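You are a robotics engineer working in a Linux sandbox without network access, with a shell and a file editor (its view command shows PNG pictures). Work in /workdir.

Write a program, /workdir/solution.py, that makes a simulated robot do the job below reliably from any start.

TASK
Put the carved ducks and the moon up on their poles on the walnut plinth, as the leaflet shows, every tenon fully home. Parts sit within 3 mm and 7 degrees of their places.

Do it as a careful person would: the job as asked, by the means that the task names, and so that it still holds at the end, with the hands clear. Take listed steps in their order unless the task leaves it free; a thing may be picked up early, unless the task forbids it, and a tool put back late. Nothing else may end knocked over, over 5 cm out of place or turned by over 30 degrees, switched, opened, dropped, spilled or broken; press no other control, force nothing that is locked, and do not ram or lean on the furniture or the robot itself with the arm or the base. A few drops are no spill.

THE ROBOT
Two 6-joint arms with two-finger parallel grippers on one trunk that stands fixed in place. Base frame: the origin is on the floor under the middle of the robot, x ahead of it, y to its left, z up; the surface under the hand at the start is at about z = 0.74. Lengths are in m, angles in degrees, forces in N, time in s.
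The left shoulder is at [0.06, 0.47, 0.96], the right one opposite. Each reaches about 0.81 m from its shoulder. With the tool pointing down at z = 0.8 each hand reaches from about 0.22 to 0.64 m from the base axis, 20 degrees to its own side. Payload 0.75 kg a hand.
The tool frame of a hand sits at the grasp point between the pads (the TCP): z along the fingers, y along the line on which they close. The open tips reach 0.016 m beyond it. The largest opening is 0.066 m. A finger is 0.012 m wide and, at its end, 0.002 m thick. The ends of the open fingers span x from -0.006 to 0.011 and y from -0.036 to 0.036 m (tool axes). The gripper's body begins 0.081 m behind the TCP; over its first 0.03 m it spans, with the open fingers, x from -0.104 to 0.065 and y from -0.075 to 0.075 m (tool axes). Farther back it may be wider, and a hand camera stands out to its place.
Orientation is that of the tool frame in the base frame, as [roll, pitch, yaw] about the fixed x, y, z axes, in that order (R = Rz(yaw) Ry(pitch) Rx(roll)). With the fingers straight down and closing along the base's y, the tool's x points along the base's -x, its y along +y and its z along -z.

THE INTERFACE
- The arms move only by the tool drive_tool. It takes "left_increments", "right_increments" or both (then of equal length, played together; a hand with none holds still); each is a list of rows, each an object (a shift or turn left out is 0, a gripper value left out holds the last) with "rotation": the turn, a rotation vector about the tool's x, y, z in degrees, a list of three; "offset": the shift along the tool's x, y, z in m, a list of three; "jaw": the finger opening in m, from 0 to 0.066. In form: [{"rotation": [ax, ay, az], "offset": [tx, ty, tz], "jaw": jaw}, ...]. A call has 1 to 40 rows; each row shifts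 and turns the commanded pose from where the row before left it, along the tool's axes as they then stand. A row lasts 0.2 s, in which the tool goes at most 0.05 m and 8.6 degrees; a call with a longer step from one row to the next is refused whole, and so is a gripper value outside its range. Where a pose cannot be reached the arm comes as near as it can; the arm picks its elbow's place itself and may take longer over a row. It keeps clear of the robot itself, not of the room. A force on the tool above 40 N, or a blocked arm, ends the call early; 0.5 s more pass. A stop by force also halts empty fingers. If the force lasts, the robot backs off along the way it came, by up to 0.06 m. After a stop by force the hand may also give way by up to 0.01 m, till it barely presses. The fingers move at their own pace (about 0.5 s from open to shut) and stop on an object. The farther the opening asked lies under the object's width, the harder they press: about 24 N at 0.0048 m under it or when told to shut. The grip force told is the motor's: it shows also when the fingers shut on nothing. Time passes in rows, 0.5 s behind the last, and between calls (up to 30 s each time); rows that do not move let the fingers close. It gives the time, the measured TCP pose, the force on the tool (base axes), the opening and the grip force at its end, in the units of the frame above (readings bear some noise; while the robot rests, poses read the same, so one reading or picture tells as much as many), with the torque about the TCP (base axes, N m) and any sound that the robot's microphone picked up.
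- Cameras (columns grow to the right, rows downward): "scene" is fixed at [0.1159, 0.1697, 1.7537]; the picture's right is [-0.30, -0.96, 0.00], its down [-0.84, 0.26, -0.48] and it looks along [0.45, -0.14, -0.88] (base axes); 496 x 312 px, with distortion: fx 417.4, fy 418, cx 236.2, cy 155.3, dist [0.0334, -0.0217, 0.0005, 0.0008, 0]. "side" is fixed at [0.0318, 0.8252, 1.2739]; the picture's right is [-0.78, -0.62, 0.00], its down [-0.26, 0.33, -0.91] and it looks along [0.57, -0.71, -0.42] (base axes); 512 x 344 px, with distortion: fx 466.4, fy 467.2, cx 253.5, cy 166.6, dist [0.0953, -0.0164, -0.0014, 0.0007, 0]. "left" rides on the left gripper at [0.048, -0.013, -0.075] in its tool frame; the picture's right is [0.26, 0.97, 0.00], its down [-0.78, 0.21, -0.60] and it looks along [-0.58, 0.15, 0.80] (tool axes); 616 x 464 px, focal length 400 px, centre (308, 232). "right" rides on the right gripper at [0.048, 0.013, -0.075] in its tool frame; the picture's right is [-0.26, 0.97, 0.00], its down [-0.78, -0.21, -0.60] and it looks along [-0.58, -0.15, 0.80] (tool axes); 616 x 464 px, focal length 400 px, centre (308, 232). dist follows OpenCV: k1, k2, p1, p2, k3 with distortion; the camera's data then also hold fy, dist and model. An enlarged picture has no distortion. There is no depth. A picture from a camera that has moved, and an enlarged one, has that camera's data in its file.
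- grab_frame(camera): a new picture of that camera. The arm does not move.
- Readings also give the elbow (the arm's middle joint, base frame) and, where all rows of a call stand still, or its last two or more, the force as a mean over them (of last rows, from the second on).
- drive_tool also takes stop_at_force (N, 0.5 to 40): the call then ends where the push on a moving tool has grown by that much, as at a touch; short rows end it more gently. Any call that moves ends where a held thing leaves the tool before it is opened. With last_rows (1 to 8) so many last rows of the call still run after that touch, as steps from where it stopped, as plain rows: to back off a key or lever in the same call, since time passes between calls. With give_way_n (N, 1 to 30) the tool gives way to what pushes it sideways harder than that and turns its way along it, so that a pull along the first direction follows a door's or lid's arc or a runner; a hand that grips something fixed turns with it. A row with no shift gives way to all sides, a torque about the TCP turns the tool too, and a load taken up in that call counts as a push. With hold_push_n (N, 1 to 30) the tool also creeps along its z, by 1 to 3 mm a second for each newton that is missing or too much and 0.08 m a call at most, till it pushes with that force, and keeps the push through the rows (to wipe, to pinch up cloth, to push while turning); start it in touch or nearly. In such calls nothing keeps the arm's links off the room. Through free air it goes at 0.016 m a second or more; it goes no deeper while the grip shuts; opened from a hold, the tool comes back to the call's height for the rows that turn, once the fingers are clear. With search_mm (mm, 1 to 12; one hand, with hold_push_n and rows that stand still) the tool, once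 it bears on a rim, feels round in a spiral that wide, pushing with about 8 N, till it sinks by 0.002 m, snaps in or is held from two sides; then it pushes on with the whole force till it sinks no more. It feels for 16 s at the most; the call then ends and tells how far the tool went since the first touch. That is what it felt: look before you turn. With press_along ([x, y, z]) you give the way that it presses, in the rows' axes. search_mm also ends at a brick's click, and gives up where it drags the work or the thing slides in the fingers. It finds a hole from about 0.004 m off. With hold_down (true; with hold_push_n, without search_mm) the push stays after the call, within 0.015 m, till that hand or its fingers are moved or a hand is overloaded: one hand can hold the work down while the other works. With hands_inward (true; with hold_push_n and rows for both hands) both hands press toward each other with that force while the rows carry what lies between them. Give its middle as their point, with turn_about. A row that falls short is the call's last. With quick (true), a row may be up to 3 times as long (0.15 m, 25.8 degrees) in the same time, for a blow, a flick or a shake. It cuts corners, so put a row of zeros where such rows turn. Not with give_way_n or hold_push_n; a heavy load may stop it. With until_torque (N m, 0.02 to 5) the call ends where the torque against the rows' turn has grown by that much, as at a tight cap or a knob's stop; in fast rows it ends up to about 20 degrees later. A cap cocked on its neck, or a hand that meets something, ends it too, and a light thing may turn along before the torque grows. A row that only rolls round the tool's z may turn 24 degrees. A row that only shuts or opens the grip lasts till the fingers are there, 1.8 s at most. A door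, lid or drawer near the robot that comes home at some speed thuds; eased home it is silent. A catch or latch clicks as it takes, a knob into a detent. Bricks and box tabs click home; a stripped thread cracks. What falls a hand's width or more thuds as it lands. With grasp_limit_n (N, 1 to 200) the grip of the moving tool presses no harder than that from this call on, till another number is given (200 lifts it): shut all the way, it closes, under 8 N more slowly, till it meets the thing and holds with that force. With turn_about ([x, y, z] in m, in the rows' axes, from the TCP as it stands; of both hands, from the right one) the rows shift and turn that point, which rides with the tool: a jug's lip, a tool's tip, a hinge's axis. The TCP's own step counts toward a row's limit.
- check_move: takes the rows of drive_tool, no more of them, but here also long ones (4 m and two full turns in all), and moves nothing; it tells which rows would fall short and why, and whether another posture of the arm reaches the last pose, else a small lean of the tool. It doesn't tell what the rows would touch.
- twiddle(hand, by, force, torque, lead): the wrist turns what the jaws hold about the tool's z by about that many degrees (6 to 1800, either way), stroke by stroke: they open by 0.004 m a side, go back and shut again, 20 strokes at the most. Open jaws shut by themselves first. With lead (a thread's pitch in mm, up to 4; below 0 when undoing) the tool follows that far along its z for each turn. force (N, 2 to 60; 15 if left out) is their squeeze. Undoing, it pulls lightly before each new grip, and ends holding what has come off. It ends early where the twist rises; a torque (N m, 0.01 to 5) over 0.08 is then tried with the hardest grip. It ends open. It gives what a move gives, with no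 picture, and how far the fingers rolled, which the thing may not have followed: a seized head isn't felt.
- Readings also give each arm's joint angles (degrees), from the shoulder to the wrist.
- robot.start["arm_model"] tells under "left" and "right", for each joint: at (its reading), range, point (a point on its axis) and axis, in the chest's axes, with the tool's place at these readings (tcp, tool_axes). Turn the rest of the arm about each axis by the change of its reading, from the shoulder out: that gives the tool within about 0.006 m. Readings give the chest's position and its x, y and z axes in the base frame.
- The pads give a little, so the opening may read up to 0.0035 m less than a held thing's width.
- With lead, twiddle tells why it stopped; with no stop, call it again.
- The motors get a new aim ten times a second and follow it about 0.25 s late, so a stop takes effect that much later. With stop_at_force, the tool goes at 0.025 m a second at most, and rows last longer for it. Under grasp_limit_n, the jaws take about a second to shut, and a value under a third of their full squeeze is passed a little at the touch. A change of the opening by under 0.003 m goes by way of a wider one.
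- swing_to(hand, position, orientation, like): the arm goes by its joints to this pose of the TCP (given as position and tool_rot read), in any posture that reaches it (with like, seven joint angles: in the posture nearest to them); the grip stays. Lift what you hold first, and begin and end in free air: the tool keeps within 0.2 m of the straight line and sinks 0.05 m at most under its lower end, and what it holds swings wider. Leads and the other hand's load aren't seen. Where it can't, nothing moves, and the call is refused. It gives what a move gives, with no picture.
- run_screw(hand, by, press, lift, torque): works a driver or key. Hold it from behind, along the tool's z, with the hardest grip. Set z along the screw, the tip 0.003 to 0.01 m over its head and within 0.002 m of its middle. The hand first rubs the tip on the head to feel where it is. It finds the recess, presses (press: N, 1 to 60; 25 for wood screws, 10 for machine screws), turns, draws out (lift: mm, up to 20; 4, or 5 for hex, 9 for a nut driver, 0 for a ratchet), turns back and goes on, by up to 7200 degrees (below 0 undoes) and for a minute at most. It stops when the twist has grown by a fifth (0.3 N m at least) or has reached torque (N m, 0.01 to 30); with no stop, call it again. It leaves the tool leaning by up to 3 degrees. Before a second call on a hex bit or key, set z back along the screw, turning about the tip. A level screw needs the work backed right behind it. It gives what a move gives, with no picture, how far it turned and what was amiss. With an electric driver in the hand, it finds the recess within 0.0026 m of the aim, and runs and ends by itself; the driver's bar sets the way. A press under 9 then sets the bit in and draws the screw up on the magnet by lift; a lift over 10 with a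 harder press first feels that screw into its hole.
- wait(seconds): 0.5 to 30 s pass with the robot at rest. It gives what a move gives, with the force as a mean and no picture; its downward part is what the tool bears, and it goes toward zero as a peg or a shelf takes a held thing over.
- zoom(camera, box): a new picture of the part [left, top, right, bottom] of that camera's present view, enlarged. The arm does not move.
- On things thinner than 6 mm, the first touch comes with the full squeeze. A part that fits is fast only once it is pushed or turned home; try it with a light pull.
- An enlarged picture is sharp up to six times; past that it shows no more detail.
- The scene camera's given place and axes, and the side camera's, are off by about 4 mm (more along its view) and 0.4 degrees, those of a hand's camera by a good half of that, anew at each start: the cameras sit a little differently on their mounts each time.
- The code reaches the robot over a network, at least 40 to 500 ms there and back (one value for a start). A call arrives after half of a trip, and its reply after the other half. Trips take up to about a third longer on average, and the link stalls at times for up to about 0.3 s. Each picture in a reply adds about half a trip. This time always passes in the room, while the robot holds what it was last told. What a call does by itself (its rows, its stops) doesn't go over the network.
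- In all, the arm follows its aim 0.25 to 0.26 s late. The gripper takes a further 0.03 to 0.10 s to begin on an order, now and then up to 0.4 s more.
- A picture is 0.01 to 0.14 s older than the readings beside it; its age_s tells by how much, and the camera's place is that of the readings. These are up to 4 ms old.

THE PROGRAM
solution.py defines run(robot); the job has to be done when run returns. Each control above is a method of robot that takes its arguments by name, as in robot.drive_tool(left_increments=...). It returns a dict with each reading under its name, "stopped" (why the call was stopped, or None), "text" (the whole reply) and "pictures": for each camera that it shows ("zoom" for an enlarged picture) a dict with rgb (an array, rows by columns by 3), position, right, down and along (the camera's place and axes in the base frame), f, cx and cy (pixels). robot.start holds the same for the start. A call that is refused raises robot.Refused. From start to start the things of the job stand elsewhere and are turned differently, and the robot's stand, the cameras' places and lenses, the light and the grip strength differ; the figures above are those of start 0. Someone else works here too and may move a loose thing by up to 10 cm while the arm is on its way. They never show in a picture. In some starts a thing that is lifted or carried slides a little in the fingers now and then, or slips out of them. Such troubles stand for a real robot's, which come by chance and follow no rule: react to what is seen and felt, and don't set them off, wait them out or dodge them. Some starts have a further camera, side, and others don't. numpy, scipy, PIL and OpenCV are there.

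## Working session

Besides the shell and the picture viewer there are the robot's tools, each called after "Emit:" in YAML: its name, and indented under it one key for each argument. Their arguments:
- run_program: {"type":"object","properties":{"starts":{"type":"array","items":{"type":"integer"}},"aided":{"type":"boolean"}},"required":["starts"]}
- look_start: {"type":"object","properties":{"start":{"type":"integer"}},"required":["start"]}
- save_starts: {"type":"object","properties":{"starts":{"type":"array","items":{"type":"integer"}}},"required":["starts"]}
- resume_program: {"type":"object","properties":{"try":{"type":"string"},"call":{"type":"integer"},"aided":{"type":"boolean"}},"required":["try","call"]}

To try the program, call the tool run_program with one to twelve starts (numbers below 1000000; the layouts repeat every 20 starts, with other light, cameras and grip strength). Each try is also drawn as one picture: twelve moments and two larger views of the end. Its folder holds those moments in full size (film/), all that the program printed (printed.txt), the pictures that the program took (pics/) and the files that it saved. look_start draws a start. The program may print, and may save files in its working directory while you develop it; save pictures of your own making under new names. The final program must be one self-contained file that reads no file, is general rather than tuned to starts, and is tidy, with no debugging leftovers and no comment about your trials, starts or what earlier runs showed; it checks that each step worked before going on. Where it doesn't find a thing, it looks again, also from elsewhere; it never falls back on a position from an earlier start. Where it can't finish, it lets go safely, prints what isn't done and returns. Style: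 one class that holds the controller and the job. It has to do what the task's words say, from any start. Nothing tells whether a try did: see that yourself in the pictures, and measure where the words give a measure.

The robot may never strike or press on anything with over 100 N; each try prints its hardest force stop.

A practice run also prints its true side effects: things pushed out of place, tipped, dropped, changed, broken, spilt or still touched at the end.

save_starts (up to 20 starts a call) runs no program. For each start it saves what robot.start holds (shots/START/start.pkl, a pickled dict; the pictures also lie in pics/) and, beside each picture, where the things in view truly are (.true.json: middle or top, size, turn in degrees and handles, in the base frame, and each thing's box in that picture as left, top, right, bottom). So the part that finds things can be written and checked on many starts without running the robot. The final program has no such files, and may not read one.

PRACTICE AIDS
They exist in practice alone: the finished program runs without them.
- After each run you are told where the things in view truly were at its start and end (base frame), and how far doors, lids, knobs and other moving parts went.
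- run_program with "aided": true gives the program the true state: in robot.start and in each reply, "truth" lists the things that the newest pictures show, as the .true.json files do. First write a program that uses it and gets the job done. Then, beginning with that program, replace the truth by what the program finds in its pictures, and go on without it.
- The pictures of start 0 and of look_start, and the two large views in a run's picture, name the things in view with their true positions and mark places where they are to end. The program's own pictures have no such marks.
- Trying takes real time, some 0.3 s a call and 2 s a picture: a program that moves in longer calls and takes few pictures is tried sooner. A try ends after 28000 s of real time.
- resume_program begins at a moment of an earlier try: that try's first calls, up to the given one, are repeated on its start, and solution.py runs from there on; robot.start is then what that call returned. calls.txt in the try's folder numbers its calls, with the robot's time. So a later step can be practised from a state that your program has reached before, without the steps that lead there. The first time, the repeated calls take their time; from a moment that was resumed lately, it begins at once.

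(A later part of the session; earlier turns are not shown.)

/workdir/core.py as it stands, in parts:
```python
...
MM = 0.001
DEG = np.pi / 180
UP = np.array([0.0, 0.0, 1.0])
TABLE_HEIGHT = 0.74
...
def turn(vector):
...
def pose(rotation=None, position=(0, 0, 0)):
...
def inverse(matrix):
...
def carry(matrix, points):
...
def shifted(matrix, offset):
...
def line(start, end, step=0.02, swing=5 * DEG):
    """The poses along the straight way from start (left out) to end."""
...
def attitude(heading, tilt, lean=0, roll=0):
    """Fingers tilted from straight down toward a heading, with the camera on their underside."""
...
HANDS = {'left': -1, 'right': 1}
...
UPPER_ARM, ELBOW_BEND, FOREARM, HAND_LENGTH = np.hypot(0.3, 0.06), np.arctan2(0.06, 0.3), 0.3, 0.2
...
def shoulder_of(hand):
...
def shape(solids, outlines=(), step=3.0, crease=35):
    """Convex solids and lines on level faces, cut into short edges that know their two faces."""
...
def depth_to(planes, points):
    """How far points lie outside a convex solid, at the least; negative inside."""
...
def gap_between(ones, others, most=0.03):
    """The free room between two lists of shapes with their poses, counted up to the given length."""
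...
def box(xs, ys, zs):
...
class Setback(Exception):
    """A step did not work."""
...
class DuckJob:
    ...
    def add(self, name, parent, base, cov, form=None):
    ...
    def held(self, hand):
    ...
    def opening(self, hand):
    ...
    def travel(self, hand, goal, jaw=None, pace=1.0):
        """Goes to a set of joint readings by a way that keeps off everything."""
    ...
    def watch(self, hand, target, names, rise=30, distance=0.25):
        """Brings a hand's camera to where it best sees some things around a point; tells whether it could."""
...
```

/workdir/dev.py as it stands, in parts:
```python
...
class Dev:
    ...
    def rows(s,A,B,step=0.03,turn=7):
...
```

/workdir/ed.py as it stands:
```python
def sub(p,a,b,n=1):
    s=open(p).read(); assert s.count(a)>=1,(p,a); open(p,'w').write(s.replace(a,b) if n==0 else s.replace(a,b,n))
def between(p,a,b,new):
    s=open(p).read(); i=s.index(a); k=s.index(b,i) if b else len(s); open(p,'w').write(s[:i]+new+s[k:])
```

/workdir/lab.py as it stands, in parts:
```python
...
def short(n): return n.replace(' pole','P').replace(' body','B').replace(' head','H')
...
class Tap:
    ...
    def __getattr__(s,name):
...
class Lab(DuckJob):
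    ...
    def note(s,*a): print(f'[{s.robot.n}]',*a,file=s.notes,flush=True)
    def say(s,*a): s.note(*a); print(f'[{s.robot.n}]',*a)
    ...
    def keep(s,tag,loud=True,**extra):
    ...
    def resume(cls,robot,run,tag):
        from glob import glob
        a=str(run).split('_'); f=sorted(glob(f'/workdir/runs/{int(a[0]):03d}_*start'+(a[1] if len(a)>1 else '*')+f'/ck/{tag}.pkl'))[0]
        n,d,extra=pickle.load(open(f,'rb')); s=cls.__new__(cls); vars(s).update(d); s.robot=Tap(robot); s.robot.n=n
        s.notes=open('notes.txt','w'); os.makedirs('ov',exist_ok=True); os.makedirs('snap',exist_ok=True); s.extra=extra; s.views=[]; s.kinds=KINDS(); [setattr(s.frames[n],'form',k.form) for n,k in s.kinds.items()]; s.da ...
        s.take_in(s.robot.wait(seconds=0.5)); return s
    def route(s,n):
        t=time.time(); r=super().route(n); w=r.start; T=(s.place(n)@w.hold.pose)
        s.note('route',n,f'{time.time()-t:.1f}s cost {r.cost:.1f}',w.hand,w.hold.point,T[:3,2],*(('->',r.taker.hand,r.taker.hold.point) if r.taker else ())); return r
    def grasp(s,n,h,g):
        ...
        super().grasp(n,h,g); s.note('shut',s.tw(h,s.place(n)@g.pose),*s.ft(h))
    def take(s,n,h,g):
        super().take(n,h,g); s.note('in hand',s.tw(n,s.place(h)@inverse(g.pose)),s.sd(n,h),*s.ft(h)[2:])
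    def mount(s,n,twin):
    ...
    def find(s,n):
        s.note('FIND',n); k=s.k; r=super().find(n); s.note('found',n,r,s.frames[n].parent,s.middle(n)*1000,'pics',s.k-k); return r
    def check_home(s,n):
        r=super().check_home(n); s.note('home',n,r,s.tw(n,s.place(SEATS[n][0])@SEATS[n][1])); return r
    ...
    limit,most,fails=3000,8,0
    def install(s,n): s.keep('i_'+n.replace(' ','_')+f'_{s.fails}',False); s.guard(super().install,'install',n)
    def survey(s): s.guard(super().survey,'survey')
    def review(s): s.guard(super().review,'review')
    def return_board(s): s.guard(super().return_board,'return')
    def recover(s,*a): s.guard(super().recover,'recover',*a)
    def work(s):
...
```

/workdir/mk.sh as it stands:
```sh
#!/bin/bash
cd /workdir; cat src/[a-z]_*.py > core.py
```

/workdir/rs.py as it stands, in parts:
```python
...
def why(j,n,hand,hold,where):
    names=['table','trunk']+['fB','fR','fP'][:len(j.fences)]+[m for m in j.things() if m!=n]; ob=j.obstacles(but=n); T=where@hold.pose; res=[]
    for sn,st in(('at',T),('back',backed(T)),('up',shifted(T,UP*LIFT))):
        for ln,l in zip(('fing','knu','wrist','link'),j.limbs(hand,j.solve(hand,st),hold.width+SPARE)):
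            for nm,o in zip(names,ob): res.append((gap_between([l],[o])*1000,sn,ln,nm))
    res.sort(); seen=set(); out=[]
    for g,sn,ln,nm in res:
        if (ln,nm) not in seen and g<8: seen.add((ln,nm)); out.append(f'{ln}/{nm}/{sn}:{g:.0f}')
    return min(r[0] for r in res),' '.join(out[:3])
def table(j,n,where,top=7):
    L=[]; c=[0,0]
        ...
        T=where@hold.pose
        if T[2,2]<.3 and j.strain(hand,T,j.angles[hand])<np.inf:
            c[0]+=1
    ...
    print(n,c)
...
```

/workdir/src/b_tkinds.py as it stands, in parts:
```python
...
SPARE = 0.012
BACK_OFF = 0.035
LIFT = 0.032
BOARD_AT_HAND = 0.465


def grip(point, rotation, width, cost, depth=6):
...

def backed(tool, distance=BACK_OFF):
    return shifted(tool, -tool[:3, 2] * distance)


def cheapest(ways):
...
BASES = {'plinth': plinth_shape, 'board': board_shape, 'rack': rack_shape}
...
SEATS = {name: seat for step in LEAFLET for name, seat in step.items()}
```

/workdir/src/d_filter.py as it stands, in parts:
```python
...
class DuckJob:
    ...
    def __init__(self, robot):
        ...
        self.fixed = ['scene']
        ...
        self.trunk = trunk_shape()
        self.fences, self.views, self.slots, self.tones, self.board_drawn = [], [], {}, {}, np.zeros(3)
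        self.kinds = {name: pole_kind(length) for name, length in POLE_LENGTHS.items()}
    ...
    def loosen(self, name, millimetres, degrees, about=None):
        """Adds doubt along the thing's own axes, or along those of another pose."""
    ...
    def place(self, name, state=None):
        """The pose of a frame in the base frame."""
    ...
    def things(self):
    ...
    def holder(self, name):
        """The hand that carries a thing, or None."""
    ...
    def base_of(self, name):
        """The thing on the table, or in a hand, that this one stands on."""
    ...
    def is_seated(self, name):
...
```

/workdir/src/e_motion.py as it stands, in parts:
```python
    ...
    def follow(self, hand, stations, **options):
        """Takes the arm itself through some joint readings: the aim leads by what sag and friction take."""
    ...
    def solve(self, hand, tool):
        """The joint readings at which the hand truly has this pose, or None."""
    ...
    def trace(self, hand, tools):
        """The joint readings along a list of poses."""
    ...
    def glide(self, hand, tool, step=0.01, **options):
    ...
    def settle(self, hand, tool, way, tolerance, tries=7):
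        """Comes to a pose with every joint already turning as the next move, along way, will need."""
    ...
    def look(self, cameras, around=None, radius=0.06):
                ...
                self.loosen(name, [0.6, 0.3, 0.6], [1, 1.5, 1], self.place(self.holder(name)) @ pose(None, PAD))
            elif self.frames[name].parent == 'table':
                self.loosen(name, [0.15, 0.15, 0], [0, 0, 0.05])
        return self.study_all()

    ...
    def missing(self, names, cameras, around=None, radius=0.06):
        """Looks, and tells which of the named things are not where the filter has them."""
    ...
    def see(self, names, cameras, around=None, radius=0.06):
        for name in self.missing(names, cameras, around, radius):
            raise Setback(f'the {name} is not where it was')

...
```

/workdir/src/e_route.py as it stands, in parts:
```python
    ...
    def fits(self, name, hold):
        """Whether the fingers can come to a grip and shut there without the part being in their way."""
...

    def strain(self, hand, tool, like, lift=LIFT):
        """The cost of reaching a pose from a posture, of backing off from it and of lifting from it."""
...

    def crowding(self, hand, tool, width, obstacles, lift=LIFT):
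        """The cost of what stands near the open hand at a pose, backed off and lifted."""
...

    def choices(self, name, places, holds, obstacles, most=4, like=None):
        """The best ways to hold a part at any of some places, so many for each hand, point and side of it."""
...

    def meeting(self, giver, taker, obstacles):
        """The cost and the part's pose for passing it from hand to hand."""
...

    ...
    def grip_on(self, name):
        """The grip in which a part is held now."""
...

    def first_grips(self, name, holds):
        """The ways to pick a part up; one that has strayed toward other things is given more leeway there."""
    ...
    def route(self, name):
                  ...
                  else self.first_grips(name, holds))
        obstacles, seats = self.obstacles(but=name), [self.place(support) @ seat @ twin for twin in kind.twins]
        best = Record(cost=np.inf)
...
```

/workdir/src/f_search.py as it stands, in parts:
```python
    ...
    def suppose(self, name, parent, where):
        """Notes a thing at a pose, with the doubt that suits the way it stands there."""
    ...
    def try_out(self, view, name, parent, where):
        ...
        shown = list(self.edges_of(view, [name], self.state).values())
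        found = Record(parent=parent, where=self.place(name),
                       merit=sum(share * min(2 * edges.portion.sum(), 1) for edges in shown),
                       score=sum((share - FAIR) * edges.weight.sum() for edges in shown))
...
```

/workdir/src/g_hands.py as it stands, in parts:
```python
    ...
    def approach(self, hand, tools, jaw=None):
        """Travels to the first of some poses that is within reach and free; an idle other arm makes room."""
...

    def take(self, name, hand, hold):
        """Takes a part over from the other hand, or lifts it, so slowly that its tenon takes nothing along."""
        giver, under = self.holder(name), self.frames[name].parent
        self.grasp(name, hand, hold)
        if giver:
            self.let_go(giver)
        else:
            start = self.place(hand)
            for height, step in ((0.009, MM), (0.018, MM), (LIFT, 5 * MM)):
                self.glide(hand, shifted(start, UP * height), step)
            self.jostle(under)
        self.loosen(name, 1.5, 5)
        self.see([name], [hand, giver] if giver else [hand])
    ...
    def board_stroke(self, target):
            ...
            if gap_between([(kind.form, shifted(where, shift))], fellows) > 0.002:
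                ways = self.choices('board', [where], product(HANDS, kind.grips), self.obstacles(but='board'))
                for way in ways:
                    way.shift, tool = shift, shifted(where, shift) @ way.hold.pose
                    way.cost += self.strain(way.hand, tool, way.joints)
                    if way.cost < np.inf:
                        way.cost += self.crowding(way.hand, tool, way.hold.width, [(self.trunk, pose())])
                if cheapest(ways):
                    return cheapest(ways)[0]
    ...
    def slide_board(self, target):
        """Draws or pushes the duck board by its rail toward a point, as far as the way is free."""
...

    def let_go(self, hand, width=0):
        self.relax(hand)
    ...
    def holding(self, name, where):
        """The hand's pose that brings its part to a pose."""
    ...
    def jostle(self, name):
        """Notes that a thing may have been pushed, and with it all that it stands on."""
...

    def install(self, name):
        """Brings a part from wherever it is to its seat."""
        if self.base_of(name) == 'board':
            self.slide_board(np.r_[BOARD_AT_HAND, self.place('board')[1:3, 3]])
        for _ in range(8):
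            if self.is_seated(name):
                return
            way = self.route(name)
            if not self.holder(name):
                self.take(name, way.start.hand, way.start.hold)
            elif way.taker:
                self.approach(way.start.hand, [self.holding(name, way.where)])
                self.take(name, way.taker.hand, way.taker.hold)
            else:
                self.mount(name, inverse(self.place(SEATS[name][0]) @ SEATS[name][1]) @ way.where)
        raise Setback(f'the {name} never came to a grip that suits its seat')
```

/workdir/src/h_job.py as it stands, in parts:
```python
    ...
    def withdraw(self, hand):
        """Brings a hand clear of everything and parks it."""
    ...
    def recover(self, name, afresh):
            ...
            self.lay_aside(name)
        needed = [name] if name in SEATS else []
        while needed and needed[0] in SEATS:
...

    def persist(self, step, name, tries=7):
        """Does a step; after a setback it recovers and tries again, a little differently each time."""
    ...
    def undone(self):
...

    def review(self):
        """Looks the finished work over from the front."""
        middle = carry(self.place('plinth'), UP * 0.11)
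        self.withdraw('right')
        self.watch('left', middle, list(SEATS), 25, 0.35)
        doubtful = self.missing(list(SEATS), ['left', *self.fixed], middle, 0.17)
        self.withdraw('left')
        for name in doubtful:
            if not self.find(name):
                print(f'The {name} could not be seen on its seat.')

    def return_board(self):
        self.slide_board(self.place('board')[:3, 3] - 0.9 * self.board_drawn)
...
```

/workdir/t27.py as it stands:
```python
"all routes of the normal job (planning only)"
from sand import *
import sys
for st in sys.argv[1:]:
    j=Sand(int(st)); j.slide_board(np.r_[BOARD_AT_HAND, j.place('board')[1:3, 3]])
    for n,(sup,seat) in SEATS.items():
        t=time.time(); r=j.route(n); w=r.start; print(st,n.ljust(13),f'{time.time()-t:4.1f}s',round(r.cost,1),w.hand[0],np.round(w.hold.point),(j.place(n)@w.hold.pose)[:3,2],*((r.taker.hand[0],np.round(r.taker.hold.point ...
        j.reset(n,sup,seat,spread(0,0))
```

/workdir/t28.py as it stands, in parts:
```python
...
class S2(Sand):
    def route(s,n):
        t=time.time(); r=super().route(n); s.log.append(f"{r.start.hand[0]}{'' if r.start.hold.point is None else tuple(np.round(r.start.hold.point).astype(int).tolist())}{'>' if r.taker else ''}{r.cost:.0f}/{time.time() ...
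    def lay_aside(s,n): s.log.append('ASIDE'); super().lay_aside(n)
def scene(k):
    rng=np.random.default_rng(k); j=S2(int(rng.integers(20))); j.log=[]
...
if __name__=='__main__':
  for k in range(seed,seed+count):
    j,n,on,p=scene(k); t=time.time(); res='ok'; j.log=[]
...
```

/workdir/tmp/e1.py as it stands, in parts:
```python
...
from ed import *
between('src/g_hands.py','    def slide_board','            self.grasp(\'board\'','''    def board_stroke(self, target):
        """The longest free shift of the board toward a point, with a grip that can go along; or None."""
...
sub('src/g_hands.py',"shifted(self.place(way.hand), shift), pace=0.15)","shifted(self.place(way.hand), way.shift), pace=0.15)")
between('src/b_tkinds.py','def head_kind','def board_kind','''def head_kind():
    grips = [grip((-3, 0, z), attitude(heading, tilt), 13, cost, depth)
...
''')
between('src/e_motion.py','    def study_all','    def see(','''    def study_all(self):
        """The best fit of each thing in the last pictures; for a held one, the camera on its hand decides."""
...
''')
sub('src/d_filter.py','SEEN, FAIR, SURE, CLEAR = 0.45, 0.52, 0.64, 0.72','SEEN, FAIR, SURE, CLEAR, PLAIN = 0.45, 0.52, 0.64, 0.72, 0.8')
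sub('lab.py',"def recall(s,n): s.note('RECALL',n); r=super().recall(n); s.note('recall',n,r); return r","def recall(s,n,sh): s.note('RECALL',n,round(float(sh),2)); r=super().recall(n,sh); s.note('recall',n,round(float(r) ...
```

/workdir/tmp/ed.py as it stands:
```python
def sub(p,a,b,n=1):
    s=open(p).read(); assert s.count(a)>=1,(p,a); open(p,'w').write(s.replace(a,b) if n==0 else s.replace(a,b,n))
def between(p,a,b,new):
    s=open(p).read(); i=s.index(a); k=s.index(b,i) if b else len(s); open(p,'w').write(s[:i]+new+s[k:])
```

```bash
cd /workdir && cat > tmp/e2.py <<'E'
import sys; sys.path.insert(0,'/workdir')
from ed import *
# lift as a parameter
sub('src/e_route.py',"def strain(self, hand, tool, like, lift=LIFT):","def strain(self, hand, tool, like, lift):")
sub('src/e_route.py',"def crowding(self, hand, tool, width, obstacles, lift=LIFT):","def crowding(self, hand, tool, width, obstacles, lift):")
between('src/e_route.py','    def choices','    def meeting','''    def choices(self, name, places, holds, obstacles, most=4, like=None, lift=LIFT):
        """The best ways to hold a part at any of some places, so many for each hand, point and side of it."""
        reachable = []
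        for where, (hand, hold) in product(places, holds):
            tool = where @ hold.pose
            if tool[2, 2] < 0.3 and np.linalg.norm(backed(tool, HAND_LENGTH)[:3, 3] - shoulder_of(hand)) < 0.62:
                cost = (hold.cost + self.strain(hand, tool, self.angles[hand] if like is None else like, lift)
                        + np.linalg.norm(tool[:3, 3] - where[:3, 3]) / 0.2 + self.whim * self.chance.random())
                reachable.append(Record(cost=cost, hand=hand, hold=hold, where=where, tool=tool))
        found = {}
        for way in cheapest(reachable):
            rivals = found.setdefault((way.hand, way.hold.point, *np.round(way.hold.pose[:3, 2] * 0.99)), [])
            if (len(rivals) < most or way.cost < rivals[-1].cost - 0.2) and self.fits(name, way.hold):
                way.joints = self.solve(way.hand, way.tool)
                way.cost += self.crowding(way.hand, way.tool, way.hold.width, obstacles, lift)
                rivals[:] = cheapest(rivals + [way])[:most]
        return cheapest(sum(found.values(), []))

    def onward_cost(self, way, shift, obstacles):
        """The cost of going on level from a way of holding a thing."""
        tool = shifted(way.tool, shift)
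        cost = self.strain(way.hand, tool, way.joints, LOW_LIFT)
        return cost if cost == np.inf else cost + self.crowding(way.hand, tool, way.hold.width, obstacles, LOW_LIFT)

''')
between('src/e_route.py','    def first_grips','        obstacles, seats =','''    def lift_for(self, name):
        return LOW_LIFT if self.frames[name].parent == 'table' else LIFT

    def first_grips(self, name, holds):
        """The ways to pick a part up; one that has strayed is given more leeway toward table and cloths."""
        lift = self.lift_for(name)
        where = shifted(self.place(name), UP * MM * (lift < LIFT))
        for self.leeway in (0, 0.02, 0.04, 0.07):
            starts = self.choices(name, [where], holds, self.obstacles(but=name), 8, lift=lift)
            if starts:
                return starts
        self.leeway = 0
        return []

    def route(self, name):
        """How to hold a part first, and where it goes then: to its seat, or to a meeting with the other hand."""
        kind, holder, (support, seat) = self.kinds[name], self.holder(name), SEATS[name]
        holds = list(product(HANDS, kind.grips))
        starts = ([Record(cost=0, hand=holder, hold=self.grip_on(name), joints=self.angles[holder])] if holder
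                  else self.first_grips(name, holds))
        if not starts:
            return None
''')
sub('src/b_tkinds.py','LIFT = 0.032\n','LIFT, LOW_LIFT = 0.032, 0.012\n')
sub('src/b_tkinds.py','BOARD_AT_HAND = 0.465\n','BOARD_AT_HAND = 0.465\nOPEN_GROUND = np.array([0.37, 0.14, TABLE_HEIGHT])\n')
sub('src/b_tkinds.py','def backed(','''def touches():
    """The poses in which the shut fingers rest on the origin with the lowest part of their tips."""
    tips, found = box((-1.2, 8.55), (-2, 2), [16]) * MM, []
    for heading, tilt, roll in product(range(-120, 121, 15), range(0, 76, 15), range(0, 360, 90)):
        rotation = attitude(heading, tilt, 0, roll)
        corners = tips @ rotation.T
        lowest = corners[corners[:, 2] < corners[:, 2].min() + 0.1 * MM].mean(0)
        found.append(Record(pose=pose(rotation, -lowest), width=-SPARE, point=None, cost=tilt / 60, fits=True))
    return found


def backed(''')
between('src/g_hands.py','    def take(','        self.loosen(name, 1.5, 5)','''    def take(self, name, hand, hold):
        """Takes a part over from the other hand, or lifts it, so slowly that its tenon takes nothing along."""
        giver, under, lift = self.holder(name), self.frames[name].parent, self.lift_for(name)
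        self.grasp(name, hand, hold)
        if giver:
            self.let_go(giver)
        else:
            start = self.place(hand)
            for share, step in ((0.28, MM), (0.56, MM), (1, 5 * MM)):
                self.glide(hand, shifted(start, UP * lift * share), step)
            self.jostle(under)
''')
between('src/g_hands.py','                ways = self.choices(\'board\'','                if cheapest(ways)','''                ways = self.choices('board', [where], product(HANDS, kind.grips), self.obstacles(but='board'))
                for way in ways:
                    way.shift, way.cost = shift, way.cost + self.onward_cost(way, shift, [(self.trunk, pose())])
''')
sub('src/g_hands.py','    def let_go(','''    def top_of(self, name):
        """The point of a lying part's upper side that is about over its weight."""
        form, where = self.frames[name].form, self.place(name)
        core = np.argmin(np.linalg.norm(form.centres - form.middle.mean(0), axis=1))
        column = form.centres[core] + np.arange(0, 0.1, 0.3 * MM)[:, None] * where[2, :3]
        return carry(where, column[depth_to(form.planes[core], column) < 0][-1])

    def rake_stroke(self, name):
        """A touch on a part's top and a free shift that brings it as near to open ground as may be."""
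        form, where, top = self.frames[name].form, shifted(self.place(name), UP * 2 * MM), self.top_of(name)
        obstacles = self.obstacles(but=name)
        ways = self.choices(name, [pose(None, top)], product(HANDS, touches()), obstacles, 6, lift=LOW_LIFT)
        shifts = [turn(UP * angle * DEG) @ [length, 0, 0]
                  for length, angle in product((0.025, 0.05, 0.08, 0.12), range(0, 360, 15))]
        left = [np.linalg.norm((top + shift - OPEN_GROUND) * [1, 0.4, 0]) + 0.02 * self.whim * self.chance.random()
                for shift in shifts]
        for index in np.argsort(left)[:60] if ways else ():
            steps = np.linspace(0, shifts[index], int(np.linalg.norm(shifts[index]) / 0.012) + 2)[:0:-1]
            if all(gap_between([(form, shifted(where, step))], obstacles, MM) > -0.5 * MM for step in steps):
                for way in ways[:25]:
                    if all(self.onward_cost(way, step, obstacles) < np.inf for step in steps):
                        return way, shifts[index]
        raise Setback(f'the {name} lies where the fingers cannot get at it')

    def rake(self, name):
        """Presses the shut fingertips on a part that no grip reaches, and draws it out."""
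        def goal(height):
            return shifted(way.hold.pose, self.top_of(name) + UP * height)

        way, shift = self.rake_stroke(name)
        self.approach(way.hand, [backed(goal(0.005), back) for back in (0.06, 0.09, BACK_OFF)], MM)
        self.see([name], [way.hand])
        self.travel(way.hand, *self.trace(way.hand, [backed(goal(0.005), 0.02)]), pace=0.3)
        self.glide(way.hand, goal(0.005), pace=0.2)
        self.settle(way.hand, goal(0.004), -UP, MM)
        self.glide(way.hand, goal(-0.005), 0.003, pace=0.1)
        self.follow(way.hand, self.trace(way.hand, line(goal(-0.005), shifted(goal(-0.005), shift), 0.005)), pace=0.12)
        self.glide(way.hand, shifted(goal(LOW_LIFT), shift), pace=0.2)
        self.glide(way.hand, backed(self.place(way.hand)))
        self.suppose(name, 'table', shifted(self.place(name), shift))
        self.withdraw(way.hand)
        if not self.find(name):
            raise Setback(f'the {name} was lost from sight')

    def let_go(''')
between('src/g_hands.py','    def install(',None,'''    def install(self, name):
        """Brings a part from wherever it is to its seat, after what it is to stand on."""
        support, seat = SEATS[name]
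        if support in self.undone():
            if self.holder(name):
                self.lay_aside(name)
            self.install(support)
        if self.base_of(name) == 'board':
            self.slide_board(np.r_[BOARD_AT_HAND, self.place('board')[1:3, 3]])
        for _ in range(9):
            if self.is_seated(name):
                return
            way = self.route(name)
            if not way:
                self.rake(name)
            elif not self.holder(name):
                self.take(name, way.start.hand, way.start.hold)
            elif way.taker:
                self.approach(way.start.hand, [self.holding(name, way.where)])
                self.take(name, way.taker.hand, way.taker.hold)
            else:
                self.mount(name, inverse(self.place(support) @ seat) @ way.where)
        raise Setback(f'the {name} never came to a grip that suits its seat')

''')
# search: refuted places, supports from the top down, review of the topmost parts
sub('src/d_filter.py',"self.fences, self.views, self.slots, self.tones, self.board_drawn = [], [], {}, {}, np.zeros(3)","self.fences, self.views, self.mistakes, self.slots, self.tones = [], [], [], {}, {}\n        self.board_drawn = np.zeros(3)")
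sub('src/e_motion.py',"""            raise Setback(f'the {name} is not where it was')""","""            if self.frames[name].parent == 'table':
                self.mistakes.append((name, self.middle(name), self.place(name)[:3, 2]))
            raise Setback(f'the {name} is not where it was')""")
sub('src/f_search.py',"""        found = Record(parent=parent, where=self.place(name),
                       merit=sum(share""","""        share -= 0.08 * sum(other == name and np.linalg.norm(middle - self.middle(name)) < 0.008
                            and abs(axis @ self.place(name)[:3, 2]) > 0.94 for other, middle, axis in self.mistakes)
        found = Record(parent=parent, where=self.place(name),
                       merit=sum(share""")
between('src/h_job.py',"        needed = [name] if","    def persist","""        for base in BASES:
            self.confirm(base)
        if name in SEATS:
            self.confirm(SEATS[name][0])
            self.confirm(name)

    def confirm(self, name):
        \"\"\"Finds anew a thing that no hand holds; if it has left its seat, also what it stood on.\"\"\"
        was_seated = self.is_seated(name)
        if not self.holder(name) and not self.find(name):
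            print(f'The {name} was not found.')
        if was_seated and not self.is_seated(name):
            self.confirm(SEATS[name][0])

""")
between('src/h_job.py','    def review','    def return_board','''    def review(self):
        """Looks the finished work over from the front; a part on top that is in place vouches for those below."""
        middle = carry(self.place('plinth'), UP * 0.11)
        tops = [name for name in SEATS if all(support != name for support, _ in SEATS.values())]
        self.withdraw('right')
        self.watch('left', middle, list(SEATS), 25, 0.35)
        doubtful = self.missing(tops, ['left', *self.fixed], middle, 0.17)
        self.withdraw('left')
        for name in doubtful:
            self.confirm(name)

''')
E
python3 tmp/e2.py && ./mk.sh && python3 - <<'E'
from ed import *
sub('t28.py',"r=super().route(n); s.log","r=super().route(n)\n        if r is None: return r\n        s.log")
sub('t28.py',"    def lay_aside","""    def rake_stroke(s,n):
        t=time.time(); w,sh=super().rake_stroke(n); s.log.append(f'RAKE{w.hand[0]}{np.round(sh[:2]*1000)}{time.time()-t:.0f}s'); return w,sh
    def find(s,n):
        if n in SEATS:
            o=[(s.frames[m].form,s.place(m)) for m in s.things() if m!=n]+[(s.slab,s.place('table'))]; W=s.place(n); F=s.frames[n].form
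            if not any(gap_between([(shape([box((-2,2),(-2,2),(0,1))]),pose(None,np.r_[s.middle(n)[:2],carry(W,F.corners)[:,2].min()]))],[x])<MM for x in o):
                W=shifted(W,UP*(.74-carry(W,F.corners)[:,2].min()))
                while gap_between([(F,W)],o)<-.3*MM: W=shifted(W,[-MM,0,0])
                s.suppose(n,'table',W)
        return super().find(n)
    def lay_aside""")
sub('t28.py',"for k in range(seed,seed+count):","for k in (range(seed,seed+count) if count else map(int,sys.argv[4:])):")
sub('rs.py',"j.strain(hand,T,j.angles[hand])","j.strain(hand,T,j.angles[hand],LOW_LIFT)")
sub('rs.py',"shifted(T,UP*LIFT)","shifted(T,UP*LOW_LIFT)")
sub('lab.py',"r=super().route(n); w=r.start;","r=super().route(n)\n        if r is None: s.say('NO GRIP',n); return r\n        w=r.start;")
E
export OMP_NUM_THREADS=1 OPENBLAS_NUM_THREADS=1; (timeout 560 python3 t28.py 0 0 "" 1 9 18 22 33 34 35 > tmp/d0.txt 2>&1 &) ; timeout 560 python3 t28.py 0 0 "" 103 105 109 116 124 129 > tmp/d1.txt 2>&1; sleep 20; cat tmp/d0.txt tmp/d1.txt | cut -c1-200
```

```text
1 moon plinth [0.58 0.08] RAKEl[-120.    0.]1s l(0, 0, 23)6/1s l1/0s ok 4s
9 shortest pole plinth [0.52 0.21] RAKEl[-116.  -31.]2s l(0, 0, 14)5/3s l1/0s ok 13s
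18 pale head plinth [0.49 0.02] RAKEl[-104.   60.]2s l(-3, 0, 22)7/2s l1/0s ok 12s
22 walnut head plinth [0.56 0.2 ] [] FAIL the walnut head lies where the fingers cannot get at it 7s
33 cherry head plinth [0.53 0.13] RAKEl[-120.    0.]3s l(0, 0, -8)>5/8s l>5/7s r>6/1s l1/0s ok 25s
34 pale body plinth [ 0.59 -0.01] RAKEr[-120.    0.]1s r(3, 0, 14)>8/3s r>7/1s l2/0s ok 7s
103 pale head plinth [0.53 0.1 ] RAKEl[-85.  85.]2s l(-3, 0, 22)>4/6s l>4/3s r>5/1s l1/0s ok 19s
105 moon table [0.64 0.13] [] FAIL the moon lies where the fingers cannot get at it 1s
109 moon plinth [0.56 0.08] RAKEl[-120.    0.]1s l(0, 0, 23)6/1s l1/0s ok 6s
116 black body plinth [0.53 0.09] RAKEl[-120.    0.]2s l(17, 0, 14)>7/4s l>6/1s r2/0s ok 13s
124 shortest pole table [0.49 0.24] RAKEl[-104.  -60.]2s l(0, 0, 14)5/2s l1/0s ok 13s
129 pale head plinth [0.55 0.05] [] FAIL the pale head lies where the fingers cannot get at it 5s
```

```bash
cd /workdir && cat tmp/d0.txt | tail -1 | cut -c1-200; cat >> lab.py <<'E'

class DropTap(Tap):
    "lets a held part fall in mid-travel, once for each chosen part"
    armed=None
    def drive_tool(s,**kw):
        call=Tap.__getattr__(s,'drive_tool'); (key,rows),=kw.items()
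        if s.armed is None or len(rows)<6: return call(**kw)
        share,width=s.armed; s.armed=None; k=min(int(share*len(rows)),len(rows)-1); rows=[dict(r) for r in rows[:k+3]]; rows[k]['jaw']=min(width+.012,.066)
        call(**{key:rows}); r=dict(call(**{key:[{'jaw':0.}]})); r['stopped']='dropped on purpose'; return r
class Dropper(Lab):
    limit,most=5200,24
    def __init__(s,robot):
        super().__init__(robot); s.robot=DropTap(robot); s.lost=set()
        g=s.g=np.random.default_rng(int(abs(robot.start['pictures']['scene']['position'][0])*1e6)); pick=lambda p,n:[str(m) for m in g.choice([m for m in SEATS if p in m],n,replace=False)]
        s.plan={m:(int(g.integers(2)) if 'pole' not in m and m!='moon' else 0,g.choice([g.uniform(.15,.9),g.uniform(.6,1)])) for m in pick('pole',1)+pick('body',1)+pick('head',2)+pick('moon',int(g.random()<.6))}
        s.say('plan',{short(m):(a,round(float(b),2)) for m,(a,b) in s.plan.items()})
    def travel(s,h,goal,*a,**k):
        n=s.held(h)
        if n in s.plan:
            skip,share=s.plan[n]
            if skip: s.plan[n]=(skip-1,share)
            else: del s.plan[n]; s.robot.armed=(share,s.opening(h))
        try: super().travel(h,goal,*a,**k)
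        finally: s.robot.armed=None
    def undone(s): return [n for n in super().undone() if not {n,SEATS[n][0],SEATS.get(SEATS[n][0],[0])[0]}&s.lost]
    def persist(s,step,name,tries=4):
        if step==s.install and name not in s.undone(): return
        try: super().persist(step,name,tries)
        except Setback:
            if step!=s.install: raise
            s.say('GIVEN UP',name); s.lost.add(name)
            for h in HANDS:
                s.withdraw(h)
                if s.held(h): s.lay_aside(s.held(h))
E
python3 - <<'E'
from ed import *
sub('lab.py',"    def check_home(s,n):","""    def rake(s,n):
        a=s.middle(n); s.keep(f'r_{s.robot.n}',False); super().rake(n); s.say('raked',n,a*1000,'->',s.middle(n)*1000)
    def rake_stroke(s,n):
        w,sh=super().rake_stroke(n); s.say('stroke',w.hand,w.tool[:3,2],sh*1000); return w,sh
    def check_home(s,n):""")
sub('lab.py',"s.note('found',n,r,s.frames[n].parent,s.middle(n)*1000,'pics',s.k-k)","(s.say if n in SEATS and s.frames[n].parent=='table' else s.note)('found',n,r,s.frames[n].parent,s.middle(n)*1000,'z',s.place(n)[:3,2],'pics',s.k-k)")
E
cat > solution.py <<'E'
import sys; sys.path.insert(0,"/workdir")
from lab import *
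def run(robot): Dropper(robot).work()
E
export OMP_NUM_THREADS=1 OPENBLAS_NUM_THREADS=1; (timeout 500 python3 t7.py 3 > tmp/d0.txt 2>&1 &) ; timeout 500 python3 t7.py 0 > tmp/d1.txt 2>&1; sleep 15; cut -c1-150 tmp/d0.txt; tail -4 tmp/d1.txt; python3 -c "import lab"
```

```text
35 black head plinth [0.53 0.12] RAKEl[-77. -21.]3s l(-3, 0, 22)>4/3s l>4/2s r>5/2s l1/0s ok 16s
route middle pole 2.9s 1.3 left [ 0.  0. 70.] [ 0.07  0.7  -0.71] None
route longest pole 2.8s 1.5 left [ 0.  0. 72.] [ 0.05  0.5  -0.87] None
route long pole 2.2s 1.2 left [ 0.  0. 77.] [ 0.26 -0.03 -0.97] None
route pale body 3.1s 8.3 right [ 3  0 14] [ 0.   -0.26 -0.97] left
route moon 0.8s 2.2 left [ 0  0 23] [-0.07 -0.7  -0.71] None
route walnut body 1.5s 7.7 right [10  0 14] [-0.    0.26 -0.97] left
route short pole 2.4s 1.3 left [ 0.  0. 27.] [-0.05 -0.5  -0.87] None
route shortest pole 3.0s 1.6 left [ 0.  0. 35.] [-0.05 -0.5  -0.87] None
route black body 4.9s 8.5 right [ 3  0 14] [-0.   -0.5  -0.87] left
route cherry body 2.8s 8.0 right [10  0 14] [ 0.  0. -1.] left
route pale head 1.3s 3.0 right [-3  0 24] [-0.27 -0.65 -0.71] None
route cherry head 8.7s 7.7 right [-1.  0. 40.] [-0.    0.5  -0.87] left
route walnut head 3.4s 7.5 right [-1.  0. 40.] [ 0.  0. -1.] left
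route black head 2.2s 10.0 right [-1.  0. 40.] [ 0.    0.26 -0.97] left
All parts are home.
3 board [ 0.55 -0.15  0.74] 86s
route walnut head 3.7s 7.5 right [-1.  0. 40.] [ 0.  0. -1.] left
route black head 2.0s 7.3 right [-1.  0. 40.] [ 0. -0. -1.] left
All parts are home.
0 board [ 0.55 -0.15  0.74] 86s
```

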